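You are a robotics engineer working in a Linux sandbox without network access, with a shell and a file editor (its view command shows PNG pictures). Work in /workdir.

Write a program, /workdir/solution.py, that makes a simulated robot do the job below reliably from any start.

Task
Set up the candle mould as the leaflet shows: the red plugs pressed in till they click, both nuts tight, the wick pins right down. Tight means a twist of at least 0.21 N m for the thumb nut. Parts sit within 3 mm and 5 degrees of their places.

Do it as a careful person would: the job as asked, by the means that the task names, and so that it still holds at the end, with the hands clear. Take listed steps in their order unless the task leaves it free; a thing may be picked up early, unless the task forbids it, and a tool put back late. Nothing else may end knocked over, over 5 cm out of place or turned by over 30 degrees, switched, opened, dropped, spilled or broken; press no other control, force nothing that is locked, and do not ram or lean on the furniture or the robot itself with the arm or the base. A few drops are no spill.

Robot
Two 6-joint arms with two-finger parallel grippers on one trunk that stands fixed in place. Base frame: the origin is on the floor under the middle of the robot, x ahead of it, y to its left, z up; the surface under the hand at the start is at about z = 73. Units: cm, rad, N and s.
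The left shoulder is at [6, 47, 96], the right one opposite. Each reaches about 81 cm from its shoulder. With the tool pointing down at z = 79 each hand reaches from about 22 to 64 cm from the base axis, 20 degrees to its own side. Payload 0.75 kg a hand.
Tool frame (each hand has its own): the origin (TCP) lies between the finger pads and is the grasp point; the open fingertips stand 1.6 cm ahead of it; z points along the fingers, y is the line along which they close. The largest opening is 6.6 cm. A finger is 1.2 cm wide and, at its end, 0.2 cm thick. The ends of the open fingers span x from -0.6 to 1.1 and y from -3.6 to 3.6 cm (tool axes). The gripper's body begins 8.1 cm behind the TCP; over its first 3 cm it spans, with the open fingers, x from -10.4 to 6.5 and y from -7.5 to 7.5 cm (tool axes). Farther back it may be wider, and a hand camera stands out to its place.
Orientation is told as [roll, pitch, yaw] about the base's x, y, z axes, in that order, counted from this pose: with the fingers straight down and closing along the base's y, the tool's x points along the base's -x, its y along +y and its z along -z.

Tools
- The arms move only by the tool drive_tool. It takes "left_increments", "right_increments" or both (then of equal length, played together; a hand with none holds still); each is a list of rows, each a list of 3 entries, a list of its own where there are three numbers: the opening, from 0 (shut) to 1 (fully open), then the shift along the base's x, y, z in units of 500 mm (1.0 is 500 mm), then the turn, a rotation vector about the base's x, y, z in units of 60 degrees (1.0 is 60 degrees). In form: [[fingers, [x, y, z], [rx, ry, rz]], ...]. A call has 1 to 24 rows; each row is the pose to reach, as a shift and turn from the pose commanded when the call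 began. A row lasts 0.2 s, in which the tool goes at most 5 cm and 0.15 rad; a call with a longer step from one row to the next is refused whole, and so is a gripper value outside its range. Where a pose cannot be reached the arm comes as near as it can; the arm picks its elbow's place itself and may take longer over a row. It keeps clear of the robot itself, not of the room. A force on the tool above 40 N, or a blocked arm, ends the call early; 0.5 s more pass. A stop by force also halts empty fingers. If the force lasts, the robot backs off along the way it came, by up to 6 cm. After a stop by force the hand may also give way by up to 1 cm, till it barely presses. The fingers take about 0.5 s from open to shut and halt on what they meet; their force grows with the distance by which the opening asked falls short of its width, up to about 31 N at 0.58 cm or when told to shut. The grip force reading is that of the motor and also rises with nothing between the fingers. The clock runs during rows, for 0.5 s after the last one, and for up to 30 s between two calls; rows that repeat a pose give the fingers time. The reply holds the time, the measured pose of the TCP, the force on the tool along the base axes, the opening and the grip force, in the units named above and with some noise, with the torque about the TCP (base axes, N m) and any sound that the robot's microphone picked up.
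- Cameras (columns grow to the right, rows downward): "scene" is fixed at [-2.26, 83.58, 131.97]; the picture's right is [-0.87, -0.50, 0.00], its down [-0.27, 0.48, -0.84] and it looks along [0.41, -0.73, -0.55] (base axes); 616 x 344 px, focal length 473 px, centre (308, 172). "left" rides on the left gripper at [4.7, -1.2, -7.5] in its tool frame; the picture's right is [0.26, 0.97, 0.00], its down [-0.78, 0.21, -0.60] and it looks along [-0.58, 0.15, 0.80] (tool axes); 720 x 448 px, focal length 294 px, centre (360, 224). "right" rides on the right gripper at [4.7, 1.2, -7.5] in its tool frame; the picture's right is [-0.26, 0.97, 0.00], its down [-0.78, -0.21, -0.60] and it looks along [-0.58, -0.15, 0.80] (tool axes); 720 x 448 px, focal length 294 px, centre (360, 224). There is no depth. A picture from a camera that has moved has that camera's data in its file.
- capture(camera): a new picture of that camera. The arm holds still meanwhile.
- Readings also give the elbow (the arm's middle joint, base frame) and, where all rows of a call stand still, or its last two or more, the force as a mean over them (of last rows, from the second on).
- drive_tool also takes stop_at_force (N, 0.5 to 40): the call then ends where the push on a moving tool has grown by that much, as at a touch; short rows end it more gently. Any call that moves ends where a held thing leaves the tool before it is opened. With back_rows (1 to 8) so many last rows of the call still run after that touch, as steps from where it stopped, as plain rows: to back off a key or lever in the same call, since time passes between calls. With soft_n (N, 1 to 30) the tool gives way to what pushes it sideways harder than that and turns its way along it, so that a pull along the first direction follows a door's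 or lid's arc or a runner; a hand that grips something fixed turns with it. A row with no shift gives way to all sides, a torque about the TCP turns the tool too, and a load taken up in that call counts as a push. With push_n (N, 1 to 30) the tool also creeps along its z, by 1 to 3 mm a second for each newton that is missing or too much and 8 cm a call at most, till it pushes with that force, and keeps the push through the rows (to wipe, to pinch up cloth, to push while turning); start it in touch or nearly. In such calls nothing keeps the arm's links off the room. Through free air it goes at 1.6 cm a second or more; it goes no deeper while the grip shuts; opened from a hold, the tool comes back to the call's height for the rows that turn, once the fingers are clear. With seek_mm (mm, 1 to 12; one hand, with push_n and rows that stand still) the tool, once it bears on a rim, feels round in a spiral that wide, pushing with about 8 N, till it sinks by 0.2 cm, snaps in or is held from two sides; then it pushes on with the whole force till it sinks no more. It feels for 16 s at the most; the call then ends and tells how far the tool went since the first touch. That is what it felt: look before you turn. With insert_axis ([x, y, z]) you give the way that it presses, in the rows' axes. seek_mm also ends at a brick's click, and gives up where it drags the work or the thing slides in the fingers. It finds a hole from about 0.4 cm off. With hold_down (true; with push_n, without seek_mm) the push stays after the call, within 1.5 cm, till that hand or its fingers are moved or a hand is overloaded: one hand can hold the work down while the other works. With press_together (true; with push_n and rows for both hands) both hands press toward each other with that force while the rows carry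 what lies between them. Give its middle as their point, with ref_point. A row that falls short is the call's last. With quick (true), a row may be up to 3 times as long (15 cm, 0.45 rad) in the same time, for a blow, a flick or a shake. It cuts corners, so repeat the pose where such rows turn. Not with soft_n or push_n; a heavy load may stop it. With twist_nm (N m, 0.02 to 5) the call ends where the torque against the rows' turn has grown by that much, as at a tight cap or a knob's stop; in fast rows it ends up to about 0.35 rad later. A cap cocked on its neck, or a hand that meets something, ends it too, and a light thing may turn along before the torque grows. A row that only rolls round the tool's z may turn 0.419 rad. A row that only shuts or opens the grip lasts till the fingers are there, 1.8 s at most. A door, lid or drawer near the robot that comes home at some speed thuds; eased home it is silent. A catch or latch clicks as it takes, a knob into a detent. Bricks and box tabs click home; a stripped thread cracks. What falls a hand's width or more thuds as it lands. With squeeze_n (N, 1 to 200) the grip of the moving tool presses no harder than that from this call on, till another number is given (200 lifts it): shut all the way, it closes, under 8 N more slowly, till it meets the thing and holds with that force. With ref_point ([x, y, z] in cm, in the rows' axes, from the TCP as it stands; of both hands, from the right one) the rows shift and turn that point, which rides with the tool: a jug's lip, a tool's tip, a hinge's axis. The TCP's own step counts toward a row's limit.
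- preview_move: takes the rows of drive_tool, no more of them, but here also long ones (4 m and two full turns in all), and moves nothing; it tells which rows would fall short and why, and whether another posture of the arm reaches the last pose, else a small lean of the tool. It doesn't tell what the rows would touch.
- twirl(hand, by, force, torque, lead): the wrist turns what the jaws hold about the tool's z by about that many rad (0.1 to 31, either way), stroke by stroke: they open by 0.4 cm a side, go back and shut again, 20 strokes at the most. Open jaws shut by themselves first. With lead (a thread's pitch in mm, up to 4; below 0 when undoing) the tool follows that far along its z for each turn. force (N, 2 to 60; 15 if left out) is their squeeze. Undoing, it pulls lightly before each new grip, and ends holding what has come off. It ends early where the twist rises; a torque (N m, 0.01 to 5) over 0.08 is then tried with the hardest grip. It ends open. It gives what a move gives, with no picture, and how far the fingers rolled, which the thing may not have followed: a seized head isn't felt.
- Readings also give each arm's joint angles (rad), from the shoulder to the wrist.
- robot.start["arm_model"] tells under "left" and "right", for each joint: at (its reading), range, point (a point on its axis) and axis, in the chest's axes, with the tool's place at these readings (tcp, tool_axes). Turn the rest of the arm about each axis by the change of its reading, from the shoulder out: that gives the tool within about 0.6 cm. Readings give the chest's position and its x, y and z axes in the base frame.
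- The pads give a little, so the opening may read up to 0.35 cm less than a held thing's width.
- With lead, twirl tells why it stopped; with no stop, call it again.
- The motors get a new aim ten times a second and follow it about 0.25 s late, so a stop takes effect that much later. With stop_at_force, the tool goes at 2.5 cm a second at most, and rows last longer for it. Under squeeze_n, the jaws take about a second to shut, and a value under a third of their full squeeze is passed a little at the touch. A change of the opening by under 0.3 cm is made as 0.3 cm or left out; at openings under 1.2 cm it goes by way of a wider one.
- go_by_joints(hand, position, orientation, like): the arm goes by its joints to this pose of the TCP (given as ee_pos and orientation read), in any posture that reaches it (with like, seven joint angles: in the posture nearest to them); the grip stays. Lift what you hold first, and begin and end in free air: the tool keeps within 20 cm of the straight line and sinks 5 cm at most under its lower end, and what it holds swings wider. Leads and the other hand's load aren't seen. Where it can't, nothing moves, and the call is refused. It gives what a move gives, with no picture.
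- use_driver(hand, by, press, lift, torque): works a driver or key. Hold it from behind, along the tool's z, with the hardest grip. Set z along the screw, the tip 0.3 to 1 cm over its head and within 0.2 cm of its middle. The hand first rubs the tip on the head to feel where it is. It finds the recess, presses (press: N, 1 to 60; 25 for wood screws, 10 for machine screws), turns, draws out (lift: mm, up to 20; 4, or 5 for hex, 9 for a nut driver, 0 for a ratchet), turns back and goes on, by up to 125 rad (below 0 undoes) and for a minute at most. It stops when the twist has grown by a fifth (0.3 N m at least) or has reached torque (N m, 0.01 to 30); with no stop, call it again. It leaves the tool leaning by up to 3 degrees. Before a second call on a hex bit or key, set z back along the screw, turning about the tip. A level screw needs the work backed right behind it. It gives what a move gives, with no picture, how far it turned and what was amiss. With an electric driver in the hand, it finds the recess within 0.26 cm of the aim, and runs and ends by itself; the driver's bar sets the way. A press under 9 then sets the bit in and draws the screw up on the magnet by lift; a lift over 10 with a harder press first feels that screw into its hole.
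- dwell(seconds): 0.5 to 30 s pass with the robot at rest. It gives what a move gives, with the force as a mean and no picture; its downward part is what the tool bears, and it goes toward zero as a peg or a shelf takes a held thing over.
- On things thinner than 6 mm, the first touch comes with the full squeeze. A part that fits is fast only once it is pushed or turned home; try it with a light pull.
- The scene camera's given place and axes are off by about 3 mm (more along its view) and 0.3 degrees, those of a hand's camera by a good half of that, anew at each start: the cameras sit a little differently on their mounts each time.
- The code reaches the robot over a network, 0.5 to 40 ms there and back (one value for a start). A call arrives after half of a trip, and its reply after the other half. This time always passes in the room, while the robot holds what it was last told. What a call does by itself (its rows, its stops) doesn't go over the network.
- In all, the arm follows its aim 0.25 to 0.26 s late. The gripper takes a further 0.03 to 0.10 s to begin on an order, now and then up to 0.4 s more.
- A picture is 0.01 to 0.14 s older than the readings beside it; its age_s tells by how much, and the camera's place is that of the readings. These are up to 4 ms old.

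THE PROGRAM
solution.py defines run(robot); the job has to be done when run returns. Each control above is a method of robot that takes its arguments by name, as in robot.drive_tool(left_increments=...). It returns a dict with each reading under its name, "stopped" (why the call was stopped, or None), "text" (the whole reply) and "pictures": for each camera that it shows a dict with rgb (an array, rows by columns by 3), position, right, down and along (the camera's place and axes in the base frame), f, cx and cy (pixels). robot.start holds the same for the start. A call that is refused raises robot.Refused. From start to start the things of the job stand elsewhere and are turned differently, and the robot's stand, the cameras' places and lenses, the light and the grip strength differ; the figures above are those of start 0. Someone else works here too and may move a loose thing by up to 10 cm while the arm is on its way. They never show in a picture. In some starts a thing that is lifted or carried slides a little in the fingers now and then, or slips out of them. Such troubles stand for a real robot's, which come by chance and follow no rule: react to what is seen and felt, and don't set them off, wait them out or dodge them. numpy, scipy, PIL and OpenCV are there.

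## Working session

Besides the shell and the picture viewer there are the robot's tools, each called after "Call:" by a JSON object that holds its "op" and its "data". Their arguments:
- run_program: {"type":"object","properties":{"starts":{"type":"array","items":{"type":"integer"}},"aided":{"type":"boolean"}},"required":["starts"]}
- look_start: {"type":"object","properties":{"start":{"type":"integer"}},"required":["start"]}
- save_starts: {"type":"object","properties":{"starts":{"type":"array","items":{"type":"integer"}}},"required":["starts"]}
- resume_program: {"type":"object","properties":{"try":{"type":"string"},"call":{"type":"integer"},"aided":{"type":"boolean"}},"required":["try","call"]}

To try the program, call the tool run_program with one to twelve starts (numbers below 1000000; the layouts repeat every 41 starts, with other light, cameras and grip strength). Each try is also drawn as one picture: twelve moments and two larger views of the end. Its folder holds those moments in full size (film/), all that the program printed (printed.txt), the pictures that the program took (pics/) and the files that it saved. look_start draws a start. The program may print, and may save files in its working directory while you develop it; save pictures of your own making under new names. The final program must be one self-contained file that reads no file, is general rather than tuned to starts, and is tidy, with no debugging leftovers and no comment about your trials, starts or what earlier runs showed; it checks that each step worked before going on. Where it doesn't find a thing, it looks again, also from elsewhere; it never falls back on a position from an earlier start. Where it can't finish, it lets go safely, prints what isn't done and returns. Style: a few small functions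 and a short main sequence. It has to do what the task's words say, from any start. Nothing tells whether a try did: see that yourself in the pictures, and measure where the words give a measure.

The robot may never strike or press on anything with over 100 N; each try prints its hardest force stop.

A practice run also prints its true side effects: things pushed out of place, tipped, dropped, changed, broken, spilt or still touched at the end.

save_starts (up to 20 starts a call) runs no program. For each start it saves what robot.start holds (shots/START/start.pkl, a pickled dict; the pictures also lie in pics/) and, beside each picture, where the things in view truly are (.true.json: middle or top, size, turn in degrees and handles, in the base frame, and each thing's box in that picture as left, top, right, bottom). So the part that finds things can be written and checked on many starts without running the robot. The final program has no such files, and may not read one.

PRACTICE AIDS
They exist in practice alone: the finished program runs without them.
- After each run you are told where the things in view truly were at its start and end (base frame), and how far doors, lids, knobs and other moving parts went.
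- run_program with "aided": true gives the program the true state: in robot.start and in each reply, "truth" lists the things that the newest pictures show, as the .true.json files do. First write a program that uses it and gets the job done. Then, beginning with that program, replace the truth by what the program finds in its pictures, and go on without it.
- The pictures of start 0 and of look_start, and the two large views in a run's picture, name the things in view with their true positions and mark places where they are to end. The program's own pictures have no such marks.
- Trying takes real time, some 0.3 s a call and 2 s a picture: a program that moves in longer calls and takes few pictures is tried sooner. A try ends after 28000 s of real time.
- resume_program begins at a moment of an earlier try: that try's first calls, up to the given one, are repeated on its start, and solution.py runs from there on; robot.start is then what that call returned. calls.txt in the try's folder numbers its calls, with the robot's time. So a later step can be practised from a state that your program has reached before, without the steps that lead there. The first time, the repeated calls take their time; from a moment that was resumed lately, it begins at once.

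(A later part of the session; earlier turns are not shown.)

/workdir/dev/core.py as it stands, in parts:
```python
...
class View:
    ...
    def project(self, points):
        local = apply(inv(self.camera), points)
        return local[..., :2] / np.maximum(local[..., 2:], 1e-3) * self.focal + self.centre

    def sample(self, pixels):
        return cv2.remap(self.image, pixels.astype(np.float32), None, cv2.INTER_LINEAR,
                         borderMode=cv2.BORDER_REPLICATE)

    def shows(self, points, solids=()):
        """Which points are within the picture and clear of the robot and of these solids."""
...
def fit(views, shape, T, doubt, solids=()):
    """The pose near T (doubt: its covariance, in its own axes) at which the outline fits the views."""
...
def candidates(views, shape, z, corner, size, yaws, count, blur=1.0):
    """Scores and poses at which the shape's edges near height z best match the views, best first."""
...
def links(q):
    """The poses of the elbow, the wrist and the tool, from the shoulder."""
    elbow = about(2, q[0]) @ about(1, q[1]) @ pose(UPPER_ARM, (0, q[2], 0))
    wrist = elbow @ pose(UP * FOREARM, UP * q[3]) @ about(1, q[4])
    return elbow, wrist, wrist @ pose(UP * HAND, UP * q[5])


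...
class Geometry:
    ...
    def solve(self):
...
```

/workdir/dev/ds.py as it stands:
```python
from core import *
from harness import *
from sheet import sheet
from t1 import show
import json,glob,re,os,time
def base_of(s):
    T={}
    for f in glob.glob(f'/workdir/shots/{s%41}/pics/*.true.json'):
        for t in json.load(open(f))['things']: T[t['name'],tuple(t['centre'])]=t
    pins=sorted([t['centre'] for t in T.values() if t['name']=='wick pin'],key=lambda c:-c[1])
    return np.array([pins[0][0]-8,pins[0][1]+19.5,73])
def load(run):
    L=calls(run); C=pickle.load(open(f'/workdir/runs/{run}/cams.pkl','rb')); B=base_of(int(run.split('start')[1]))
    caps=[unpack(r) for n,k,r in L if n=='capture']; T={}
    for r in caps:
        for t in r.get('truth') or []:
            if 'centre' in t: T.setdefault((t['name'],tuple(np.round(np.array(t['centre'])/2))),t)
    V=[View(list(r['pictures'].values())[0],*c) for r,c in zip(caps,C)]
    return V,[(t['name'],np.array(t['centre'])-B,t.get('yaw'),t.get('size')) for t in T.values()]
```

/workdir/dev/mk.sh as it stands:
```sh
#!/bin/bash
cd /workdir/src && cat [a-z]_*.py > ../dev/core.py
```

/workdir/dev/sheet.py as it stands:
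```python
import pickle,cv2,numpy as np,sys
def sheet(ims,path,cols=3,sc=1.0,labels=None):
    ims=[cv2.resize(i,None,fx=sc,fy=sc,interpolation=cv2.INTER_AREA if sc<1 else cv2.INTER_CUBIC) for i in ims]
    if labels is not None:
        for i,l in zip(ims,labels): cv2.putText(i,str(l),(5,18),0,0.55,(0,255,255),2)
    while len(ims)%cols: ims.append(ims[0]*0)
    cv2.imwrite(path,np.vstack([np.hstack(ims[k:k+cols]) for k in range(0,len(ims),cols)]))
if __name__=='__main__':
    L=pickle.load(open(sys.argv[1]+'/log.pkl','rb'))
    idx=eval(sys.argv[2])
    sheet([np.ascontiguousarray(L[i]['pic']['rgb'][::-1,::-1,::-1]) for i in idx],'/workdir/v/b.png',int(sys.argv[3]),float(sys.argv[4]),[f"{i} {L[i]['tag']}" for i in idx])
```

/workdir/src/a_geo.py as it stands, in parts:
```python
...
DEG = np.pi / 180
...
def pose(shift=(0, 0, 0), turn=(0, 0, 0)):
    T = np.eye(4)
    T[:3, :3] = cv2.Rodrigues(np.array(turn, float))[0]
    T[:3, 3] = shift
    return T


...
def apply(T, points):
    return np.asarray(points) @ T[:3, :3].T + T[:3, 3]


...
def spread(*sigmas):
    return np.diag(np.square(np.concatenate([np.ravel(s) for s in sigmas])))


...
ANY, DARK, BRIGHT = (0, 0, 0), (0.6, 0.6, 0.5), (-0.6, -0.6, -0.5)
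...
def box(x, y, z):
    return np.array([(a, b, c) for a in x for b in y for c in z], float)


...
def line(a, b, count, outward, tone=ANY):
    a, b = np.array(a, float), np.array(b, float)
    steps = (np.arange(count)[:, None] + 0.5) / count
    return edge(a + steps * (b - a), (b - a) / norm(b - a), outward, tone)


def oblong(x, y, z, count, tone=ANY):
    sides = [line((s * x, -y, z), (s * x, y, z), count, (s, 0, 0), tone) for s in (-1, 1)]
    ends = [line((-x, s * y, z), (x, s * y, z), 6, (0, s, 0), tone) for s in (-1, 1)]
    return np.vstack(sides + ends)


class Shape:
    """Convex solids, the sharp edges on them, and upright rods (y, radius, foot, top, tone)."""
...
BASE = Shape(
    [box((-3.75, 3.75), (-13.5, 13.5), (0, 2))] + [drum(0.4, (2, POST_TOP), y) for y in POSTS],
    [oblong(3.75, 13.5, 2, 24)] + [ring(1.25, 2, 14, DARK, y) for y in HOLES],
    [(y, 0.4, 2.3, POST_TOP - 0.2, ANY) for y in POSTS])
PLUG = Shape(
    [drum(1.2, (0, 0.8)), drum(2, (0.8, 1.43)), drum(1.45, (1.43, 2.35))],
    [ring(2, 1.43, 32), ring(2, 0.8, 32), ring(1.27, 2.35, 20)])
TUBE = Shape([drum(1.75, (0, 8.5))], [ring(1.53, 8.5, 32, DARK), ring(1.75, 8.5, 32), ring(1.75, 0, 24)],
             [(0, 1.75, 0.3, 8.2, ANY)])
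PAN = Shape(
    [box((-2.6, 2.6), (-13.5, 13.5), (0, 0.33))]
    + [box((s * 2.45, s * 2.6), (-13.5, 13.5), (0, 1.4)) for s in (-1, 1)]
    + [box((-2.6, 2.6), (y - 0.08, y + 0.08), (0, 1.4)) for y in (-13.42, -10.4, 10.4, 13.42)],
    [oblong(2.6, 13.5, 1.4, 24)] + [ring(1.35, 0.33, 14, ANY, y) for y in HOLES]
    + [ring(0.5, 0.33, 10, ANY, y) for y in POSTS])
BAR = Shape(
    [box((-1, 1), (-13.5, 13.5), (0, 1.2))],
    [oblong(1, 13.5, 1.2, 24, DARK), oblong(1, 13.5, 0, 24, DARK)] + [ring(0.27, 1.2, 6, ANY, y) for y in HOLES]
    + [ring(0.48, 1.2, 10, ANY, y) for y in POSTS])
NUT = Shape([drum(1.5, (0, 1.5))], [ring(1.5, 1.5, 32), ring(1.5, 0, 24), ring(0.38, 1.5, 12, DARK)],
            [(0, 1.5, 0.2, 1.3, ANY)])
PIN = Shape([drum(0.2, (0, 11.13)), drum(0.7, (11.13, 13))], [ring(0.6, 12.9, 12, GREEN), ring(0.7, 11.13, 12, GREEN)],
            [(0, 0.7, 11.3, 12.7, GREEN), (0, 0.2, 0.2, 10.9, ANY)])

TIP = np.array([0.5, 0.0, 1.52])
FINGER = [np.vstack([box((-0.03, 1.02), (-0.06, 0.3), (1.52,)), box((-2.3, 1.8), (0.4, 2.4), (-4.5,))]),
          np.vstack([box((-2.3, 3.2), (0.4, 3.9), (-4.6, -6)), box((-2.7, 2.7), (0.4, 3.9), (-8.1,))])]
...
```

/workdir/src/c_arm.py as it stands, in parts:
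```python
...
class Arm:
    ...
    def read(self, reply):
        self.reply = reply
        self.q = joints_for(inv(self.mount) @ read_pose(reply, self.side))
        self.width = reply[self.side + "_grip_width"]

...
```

View /workdir/v/b.png

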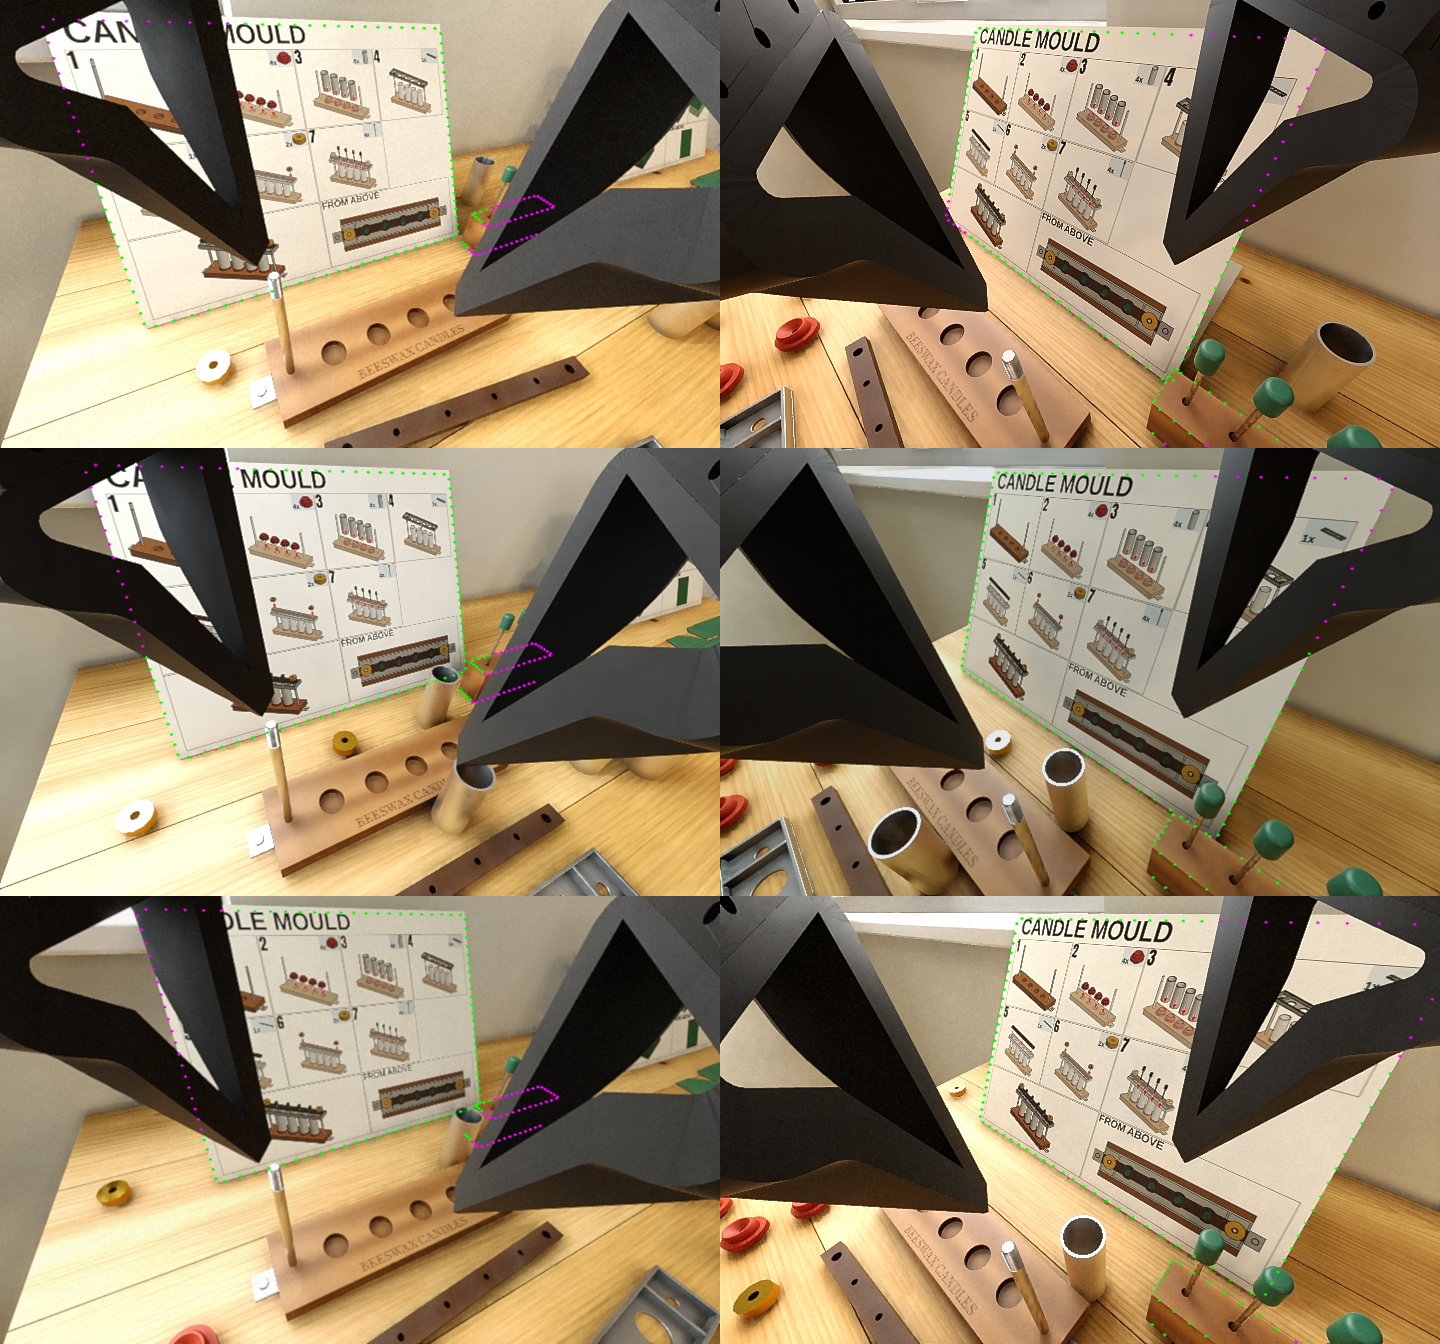

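```bash
cd /workdir/src; python3 - <<'E'
s=open('a_geo.py').read()
s=s.replace('''
TIP = np.array''','''BLOCK = Shape([box((-1.68, 1.68), (-6.9, 6.9), (0, 5.5))], [oblong(1.68, 6.9, 5.5, 12), oblong(1.68, 6.9, 0, 12, DARK)])
BOARD = np.array([(0, -21, 0.64), (0, 21, 0.64), (14.9, 21, 26.6), (14.9, -21, 26.6)])
LEAFLET = Shape([np.vstack([BOARD, box((0, 19), (-21, 21), (0,))])],
                [line(a, b, 24, a + b - 2 * BOARD.mean(0)) for a, b in zip(BOARD, np.roll(BOARD, 1, 0))])

TIP = np.array''')
open('a_geo.py','w').write(s)
E
../dev/mk.sh; cd ../dev; cat > t6.py <<'E'
from ds import *
import sys
K=[('rubber plug',PLUG,1.43,0,(0,1.7,1.43)),('thumb nut',NUT,1.5,0,(1,0,1.5)),('mould tube',TUBE,8.5,0,(0,0,8.5)),('wick bar',BAR,1.2,1,(0,0,1.2)),('pouring pan',PAN,1.4,1,(0,0,.33)),('wick pin',PIN,12.9,0,(0,0,13)),('block',BLOCK,5.5,1,(0,0,5.5))]
for run in sys.argv[1:]:
    V,T=load(run); print(run)
    for name,sh,z,lng,pt in K:
        t=time.time(); n=sum(x[0]==name for x in T) or 1
        C=candidates(V,sh,z+.5*(name=='wick pin'),np.array([-32,-58]),(62,106),np.arange(0,180,1.5 if name!='block' else 4)*DEG if lng else [0],n+3); o=[]; t1=time.time()-t
        for sc,P in C:
            if name=='wick pin': P=pose((0,0,.5))@P
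            f=fit(V,sh,P,spread([.2,.2,.03],[.1*DEG,.1*DEG,1*DEG if lng else .01]),[BASE.faces]); d=min([((x[1][:2]-f.pose[:2,3]) for x in T if x[0]==name)][0],key=norm,default=np.zeros(2))
            X=apply(f.pose,[pt]); col=np.median([v.sample(v.project(X)[None])[0,0] for v in V if v.shows(X)[0]] or [np.zeros(3)],0)
            o.append('%.2f m%.2f n%d %s c%s'%(sc,f.match,f.count,d if norm(d)<1 else 'FALSE',(col*100).astype(int)))
        print(' ',name,'%.1f %.1f'%(t1,time.time()-t),' | '.join(o))
E
python3 t6.py 009_start37 009_start5 009_start12 009_start18
```

```text
009_start37
  rubber plug 0.9 1.3 0.47 m0.87 n389 [0.03 0.02] c[81 23 13] | 0.46 m0.88 n584 [ 0.04 -0.01] c[82 31 22] | 0.46 m0.80 n335 [ 0.06 -0.02] c[88 33 21] | 0.45 m0.89 n679 [ 0.02 -0.02] c[91 39 30] | 0.39 m0.62 n402 FALSE c[98 76 18] | 0.26 m0.45 n503 FALSE c[64 62 58] | 0.25 m0.46 n484 FALSE c[61 58 53]
  thumb nut 0.8 1.2 0.46 m0.82 n806 [-0.04  0.04] c[99 91 67] | 0.42 m0.78 n712 [ 0.01 -0.07] c[99 99 96] | 0.34 m0.53 n574 FALSE c[80 24 15] | 0.32 m0.47 n676 FALSE c[81 30 21] | 0.31 m0.55 n374 FALSE c[77 23 13]
  mould tube 0.8 1.4 0.65 m0.87 n1027 [-0. -0.] c[26 18 12] | 0.62 m0.70 n1323 [-0.01 -0.01] c[15 13 11] | 0.59 m0.80 n673 [-0.04 -0.01] c[30 19 17] | 0.56 m0.77 n355 [-0.04  0.01] c[24 14  4] | 0.28 m0.35 n272 FALSE c[90 63 21] | 0.20 m0.29 n535 FALSE c[93 83 62] | 0.19 m0.30 n517 FALSE c[83 82 53]
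  wick bar 3.9 4.4 0.57 m0.81 n1743 [-0.02 -0.04] c[47 35 27] | 0.32 m0.49 n1684 FALSE c[46 33 26] | 0.31 m0.47 n1805 FALSE c[53 43 38] | 0.28 m0.45 n1615 FALSE c[46 32 23]
  pouring pan 3.9 4.3 0.40 m0.91 n917 [-0.02 -0.02] c[74 71 68] | 0.28 m0.52 n937 FALSE c[95 75 43] | 0.27 m0.70 n896 FALSE c[70 67 60] | 0.27 m0.51 n903 FALSE c[90 68 43]
  wick pin 0.8 1.4 0.40 m0.63 n490 [-0.02  0.03] c[30 47 35] | 0.39 m0.36 n162 FALSE c[98 74 41] | 0.38 m0.36 n174 FALSE c[91 72 42] | 0.38 m0.62 n424 [-0.05  0.03] c[24 44 32] | 0.33 m0.58 n443 [-0.04  0.05] c[27 46 34] | 0.30 m0.66 n520 [-0.01  0.05] c[35 51 40] | 0.27 m0.39 n169 FALSE c[99 81 51]
  block 1.8 2.2 0.35 m0.81 n671 [0. 0.] c[53 34 19] | 0.34 m0.60 n958 [0. 0.] c[21 14 10] | 0.33 m0.60 n966 [0. 0.] c[22 15 10] | 0.28 m0.57 n936 [0. 0.] c[21 16 11]
009_start5
  rubber plug 0.8 1.4 0.50 m0.89 n751 [ 0.06 -0.03] c[81 32 22] | 0.46 m0.90 n691 [0.01 0.03] c[84 36 27] | 0.43 m0.91 n429 [-0.01  0.01] c[63 17  9] | 0.41 m0.88 n361 [0.04 0.01] c[72 22 14] | 0.38 m0.57 n391 FALSE c[89 72 15] | 0.34 m0.43 n865 FALSE c[87 73 50] | 0.28 m0.47 n509 FALSE c[59 58 57]
  thumb nut 0.8 1.4 0.54 m0.87 n1079 [0.01 0.01] c[73 57 15] | 0.45 m0.86 n649 [0.02 0.  ] c[99 97 93] | 0.36 m0.44 n737 FALSE c[68 23 14] | 0.33 m0.48 n676 FALSE c[71 26 18] | 0.25 m0.49 n408 FALSE c[73 24 14]
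  mould tube 0.8 1.7 0.78 m0.89 n1488 [0. 0.] c[17 14  9] | 0.69 m0.85 n1443 [0.03 0.03] c[17 16 12] | 0.68 m0.83 n1037 [-0.01 -0.01] c[28 20 13] | 0.52 m0.77 n711 [-0.02  0.  ] c[30 23 15] | 0.27 m0.32 n277 FALSE c[75 56 25] | 0.21 m0.31 n509 FALSE c[63 58 48] | 0.20 m0.30 n644 FALSE c[88 77 51]
  wick bar 4.5 5.0 0.54 m0.79 n1677 [0.02 0.01] c[41 32 26] | 0.29 m0.46 n1717 FALSE c[35 24 18] | 0.28 m0.47 n1698 FALSE c[48 41 38] | 0.27 m0.27 n1317 FALSE c[73 59 34]
  pouring pan 4.4 4.8 0.39 m0.89 n1006 [0.03 0.02] c[68 68 65] | 0.28 m0.70 n971 FALSE c[71 69 66] | 0.28 m0.67 n1012 FALSE c[62 62 60] | 0.21 m0.55 n1027 FALSE c[34 33 30]
  wick pin 0.8 1.5 0.37 m0.58 n412 [-0.05  0.03] c[23 42 32] | 0.33 m0.56 n439 [-0.04  0.06] c[24 43 34] | 0.33 m0.61 n467 [-0.04  0.03] c[24 43 33] | 0.31 m0.63 n480 [-0.04  0.05] c[30 49 37] | 0.29 m0.21 n209 FALSE c[59 48 31] | 0.27 m0.24 n245 FALSE c[61 47 30] | 0.26 m0.28 n252 FALSE c[62 58 44]
  block 1.8 2.2 0.35 m0.82 n658 [0. 0.] c[49 32 16] | 0.31 m0.48 n915 [0. 0.] c[18 14 10] | 0.30 m0.47 n916 [0. 0.] c[17 12  8] | 0.26 m0.37 n308 [0. 0.] c[76 61 36]
009_start12
  rubber plug 0.8 1.3 0.47 m0.89 n688 [ 0.02 -0.01] c[83 38 27] | 0.47 m0.88 n682 [-0.02  0.02] c[85 36 27] | 0.46 m0.90 n484 [0.05 0.  ] c[82 34 24] | 0.43 m0.88 n345 [ 0.03 -0.01] c[87 36 27] | 0.34 m0.50 n335 FALSE c[99 82 19] | 0.28 m0.40 n558 FALSE c[93 87 43] | 0.26 m0.41 n716 FALSE c[96 82 60]
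  thumb nut 0.8 1.3 0.51 m0.83 n581 [0.07 0.05] c[93 92 58] | 0.44 m0.80 n745 [-0.05 -0.03] c[78 63 22] | 0.36 m0.43 n700 FALSE c[80 29 18] | 0.34 m0.52 n461 FALSE c[74 24 14] | 0.32 m0.45 n678 FALSE c[72 25 17]
  mould tube 0.9 1.5 0.65 m0.82 n1264 [-0.05  0.01] c[26 23 20] | 0.64 m0.84 n904 [-0.01 -0.03] c[32 28 24] | 0.61 m0.93 n302 [0.01 0.02] c[49 36 24] | 0.49 m0.85 n452 [-0.03  0.04] c[44 31 21] | 0.43 m0.40 n234 FALSE c[84 60 23] | 0.24 m0.40 n249 FALSE c[89 65 22] | 0.22 m0.33 n376 FALSE c[77 69 39]
  wick bar 4.0 4.6 0.53 m0.78 n1794 [ 0.03 -0.01] c[45 35 27] | 0.30 m0.55 n1763 FALSE c[51 40 34] | 0.29 m0.47 n1824 FALSE c[46 34 26] | 0.25 m0.51 n1689 FALSE c[56 48 41]
  pouring pan 3.9 4.5 0.39 m0.91 n973 [-0.03 -0.01] c[59 57 52] | 0.28 m0.69 n935 FALSE c[73 72 69] | 0.26 m0.53 n991 FALSE c[83 64 35] | 0.23 m0.37 n1847 FALSE c[46 35 27]
  wick pin 0.8 1.4 0.43 m0.30 n88 FALSE c[82 65 37] | 0.42 m0.31 n98 FALSE c[58 46 28] | 0.41 m0.32 n113 FALSE c[85 67 39] | 0.41 m0.29 n100 FALSE c[85 68 41] | 0.34 m0.59 n421 [-0.08  0.05] c[32 48 38] | 0.31 m0.61 n435 [-0.05  0.05] c[30 50 38] | 0.31 m0.61 n479 [-0.05  0.05] c[30 50 38]
  block 1.8 2.1 0.34 m0.77 n639 [0. 0.] c[61 38 18] | 0.28 m0.53 n867 [0. 0.] c[21 14 10] | 0.27 m0.52 n886 [0. 0.] c[20 20 14] | 0.24 m0.41 n900 [0. 0.] c[22 18 13]
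009_start18
  rubber plug 0.8 1.2 0.49 m0.89 n878 [-0.    0.02] c[85 30 19] | 0.46 m0.90 n445 [0.08 0.01] c[83 30 19] | 0.45 m0.92 n497 [0.06 0.01] c[89 37 26] | 0.44 m0.92 n651 [ 0.01 -0.04] c[87 42 32] | 0.38 m0.58 n424 FALSE c[97 81 20] | 0.30 m0.40 n732 FALSE c[98 95 75] | 0.28 m0.48 n412 FALSE c[76 75 69]
  thumb nut 0.8 1.3 0.49 m0.78 n740 [-0.02  0.02] c[99 95 60] | 0.42 m0.77 n669 [0.   0.01] c[99 99 98] | 0.35 m0.51 n470 FALSE c[75 24 15] | 0.33 m0.57 n648 FALSE c[76 26 17] | 0.31 m0.55 n862 FALSE c[67 19 12]
  mould tube 0.8 1.7 0.76 m0.85 n1208 [ 0.   -0.01] c[20 17 12] | 0.75 m0.86 n1260 [-0.02 -0.03] c[24 20 15] | 0.62 m0.82 n771 [-0.07  0.06] c[40 24 19] | 0.53 m0.77 n702 [-0.08  0.06] c[37 40 42] | 0.36 m0.37 n273 FALSE c[88 66 21] | 0.21 m0.27 n483 FALSE c[99 82 29] | 0.19 m0.32 n365 FALSE c[79 68 88]
  wick bar 4.0 4.5 0.55 m0.77 n1700 [-0.03 -0.  ] c[57 46 38] | 0.31 m0.45 n1855 FALSE c[51 39 30] | 0.29 m0.53 n1491 FALSE c[66 56 50] | 0.27 m0.41 n579 FALSE c[93 74 43]
  pouring pan 4.6 5.2 0.40 m0.90 n905 [ 0.   -0.01] c[80 75 72] | 0.29 m0.50 n880 FALSE c[92 72 43] | 0.28 m0.72 n914 FALSE c[76 79 79] | 0.24 m0.46 n1715 FALSE c[57 45 36]
  wick pin 0.8 1.6 0.38 m0.59 n476 [-0.08  0.04] c[29 51 40] | 0.37 m0.63 n418 [-0.09  0.06] c[28 44 35] | 0.31 m0.64 n438 [-0.08  0.08] c[26 49 37] | 0.29 m0.64 n523 [-0.07  0.06] c[36 55 44] | 0.28 m0.33 n181 FALSE c[89 71 47] | 0.28 m0.29 n196 FALSE c[97 79 49] | 0.27 m0.28 n207 FALSE c[98 87 59]
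  block 1.9 2.2 0.38 m0.86 n674 [0. 0.] c[56 37 20] | 0.32 m0.51 n936 [0. 0.] c[20 14 10] | 0.31 m0.57 n940 [0. 0.] c[20 14 10] | 0.25 m0.40 n360 [0. 0.] c[81 69 52]
```

```bash
cd /workdir/dev; cat > fr3.py <<'E'
from core import *
import pickle,sys
np.set_printoptions(precision=2,suppress=True,linewidth=200)
def lev(q):
    f=lambda q:apply(links(q)[2],(0,0,-10))[2]
    return np.array([f(q+1e-4*e)-f(q) for e in np.eye(6)])/1e-4
D=[]
for run in sys.argv[1:]:
    L=pickle.load(open(f'../runs/{run}/fric.pkl','rb'))
    for side in('left','right'):
        l=[x for x in L if x[0]==side][1:]
        D.append([np.array([x[k] for x in l]) for k in(1,2,3,4)])
for j in range(6):
    out=[];AA=[];EE=[]
    for q0,aim,q,way in D:
        Lv=np.array([lev(a) for a in q]); g=Lv[:,j]; m=((q-q0)[:,j]*way[:,j]>.008)
        A=np.stack([np.ones(len(q)),g,way[:,j],way[:,j]*abs(g if j else Lv[:,1])],1)[m]; e=(aim-q)[m,j]*1000; AA.append(A);EE.append(e)
    c=np.linalg.solve(np.vstack(AA).T@np.vstack(AA)+np.eye(4)*1e-3,np.vstack(AA).T@np.concatenate(EE))
    print(j,c,'res %.1f'%(np.concatenate(EE)-np.vstack(AA)@c).std(),'per-arm bias',np.array([(e-A@c).mean() for A,e in zip(AA,EE)]).round(1),'slack',np.array([((e-A@c)*A[:,2]).mean() for A,e in zip(AA,EE)]).round(1))
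E
python3 fr3.py 009_start5 009_start12 009_start18 009_start37
```

```text
0 [ 0.15 -0.    4.37  0.01] res 2.2 per-arm bias [ 0.3 -0.4 -0.1 -0.4 -0.3  0.   0.8  0. ] slack [ 0.9 -0.1 -1.5  0.6  0.  -0.7  0.8  0.2]
1 [ 4.25  0.5  -0.79  0.26] res 2.7 per-arm bias [ 0.2 -0.2 -0.3 -0.7  0.  -0.   1.5 -0.6] slack [ 0.8  0.2 -0.9  0.2  0.2 -0.2 -0.4  0.1]
2 [-8.79  0.02 12.56 -0.19] res 5.0 per-arm bias [-0.6  0.4  0.8  0.5 -0.3 -0.1 -1.2  0.4] slack [-0.9  1.1  0.7 -0.3  0.5 -0.1 -0.3 -0.7]
3 [-0.36  1.14  1.62  0.02] res 3.0 per-arm bias [-1.   1.1  0.4  0.3 -0.7  0.1 -0.3  0.1] slack [-0.2 -0.   0.5 -1.1 -0.6 -0.2  0.7  1.1]
4 [-0.28  0.49  2.21 -0.15] res 4.2 per-arm bias [ 0.2 -0.6 -0.8 -0.6  0.2  0.1  0.8  0.6] slack [-0.6  0.1 -0.2 -0.1  0.3 -0.3  0.4  0.5]
5 [ 0.37  0.    5.18 -0.  ] res 4.3 per-arm bias [ 0.4 -0.3 -1.4 -1.6  1.1 -0.6  1.6  1. ] slack [-0.1  0.2  0.5  0.2 -0.8  0.2 -0.1 -0.1]
```

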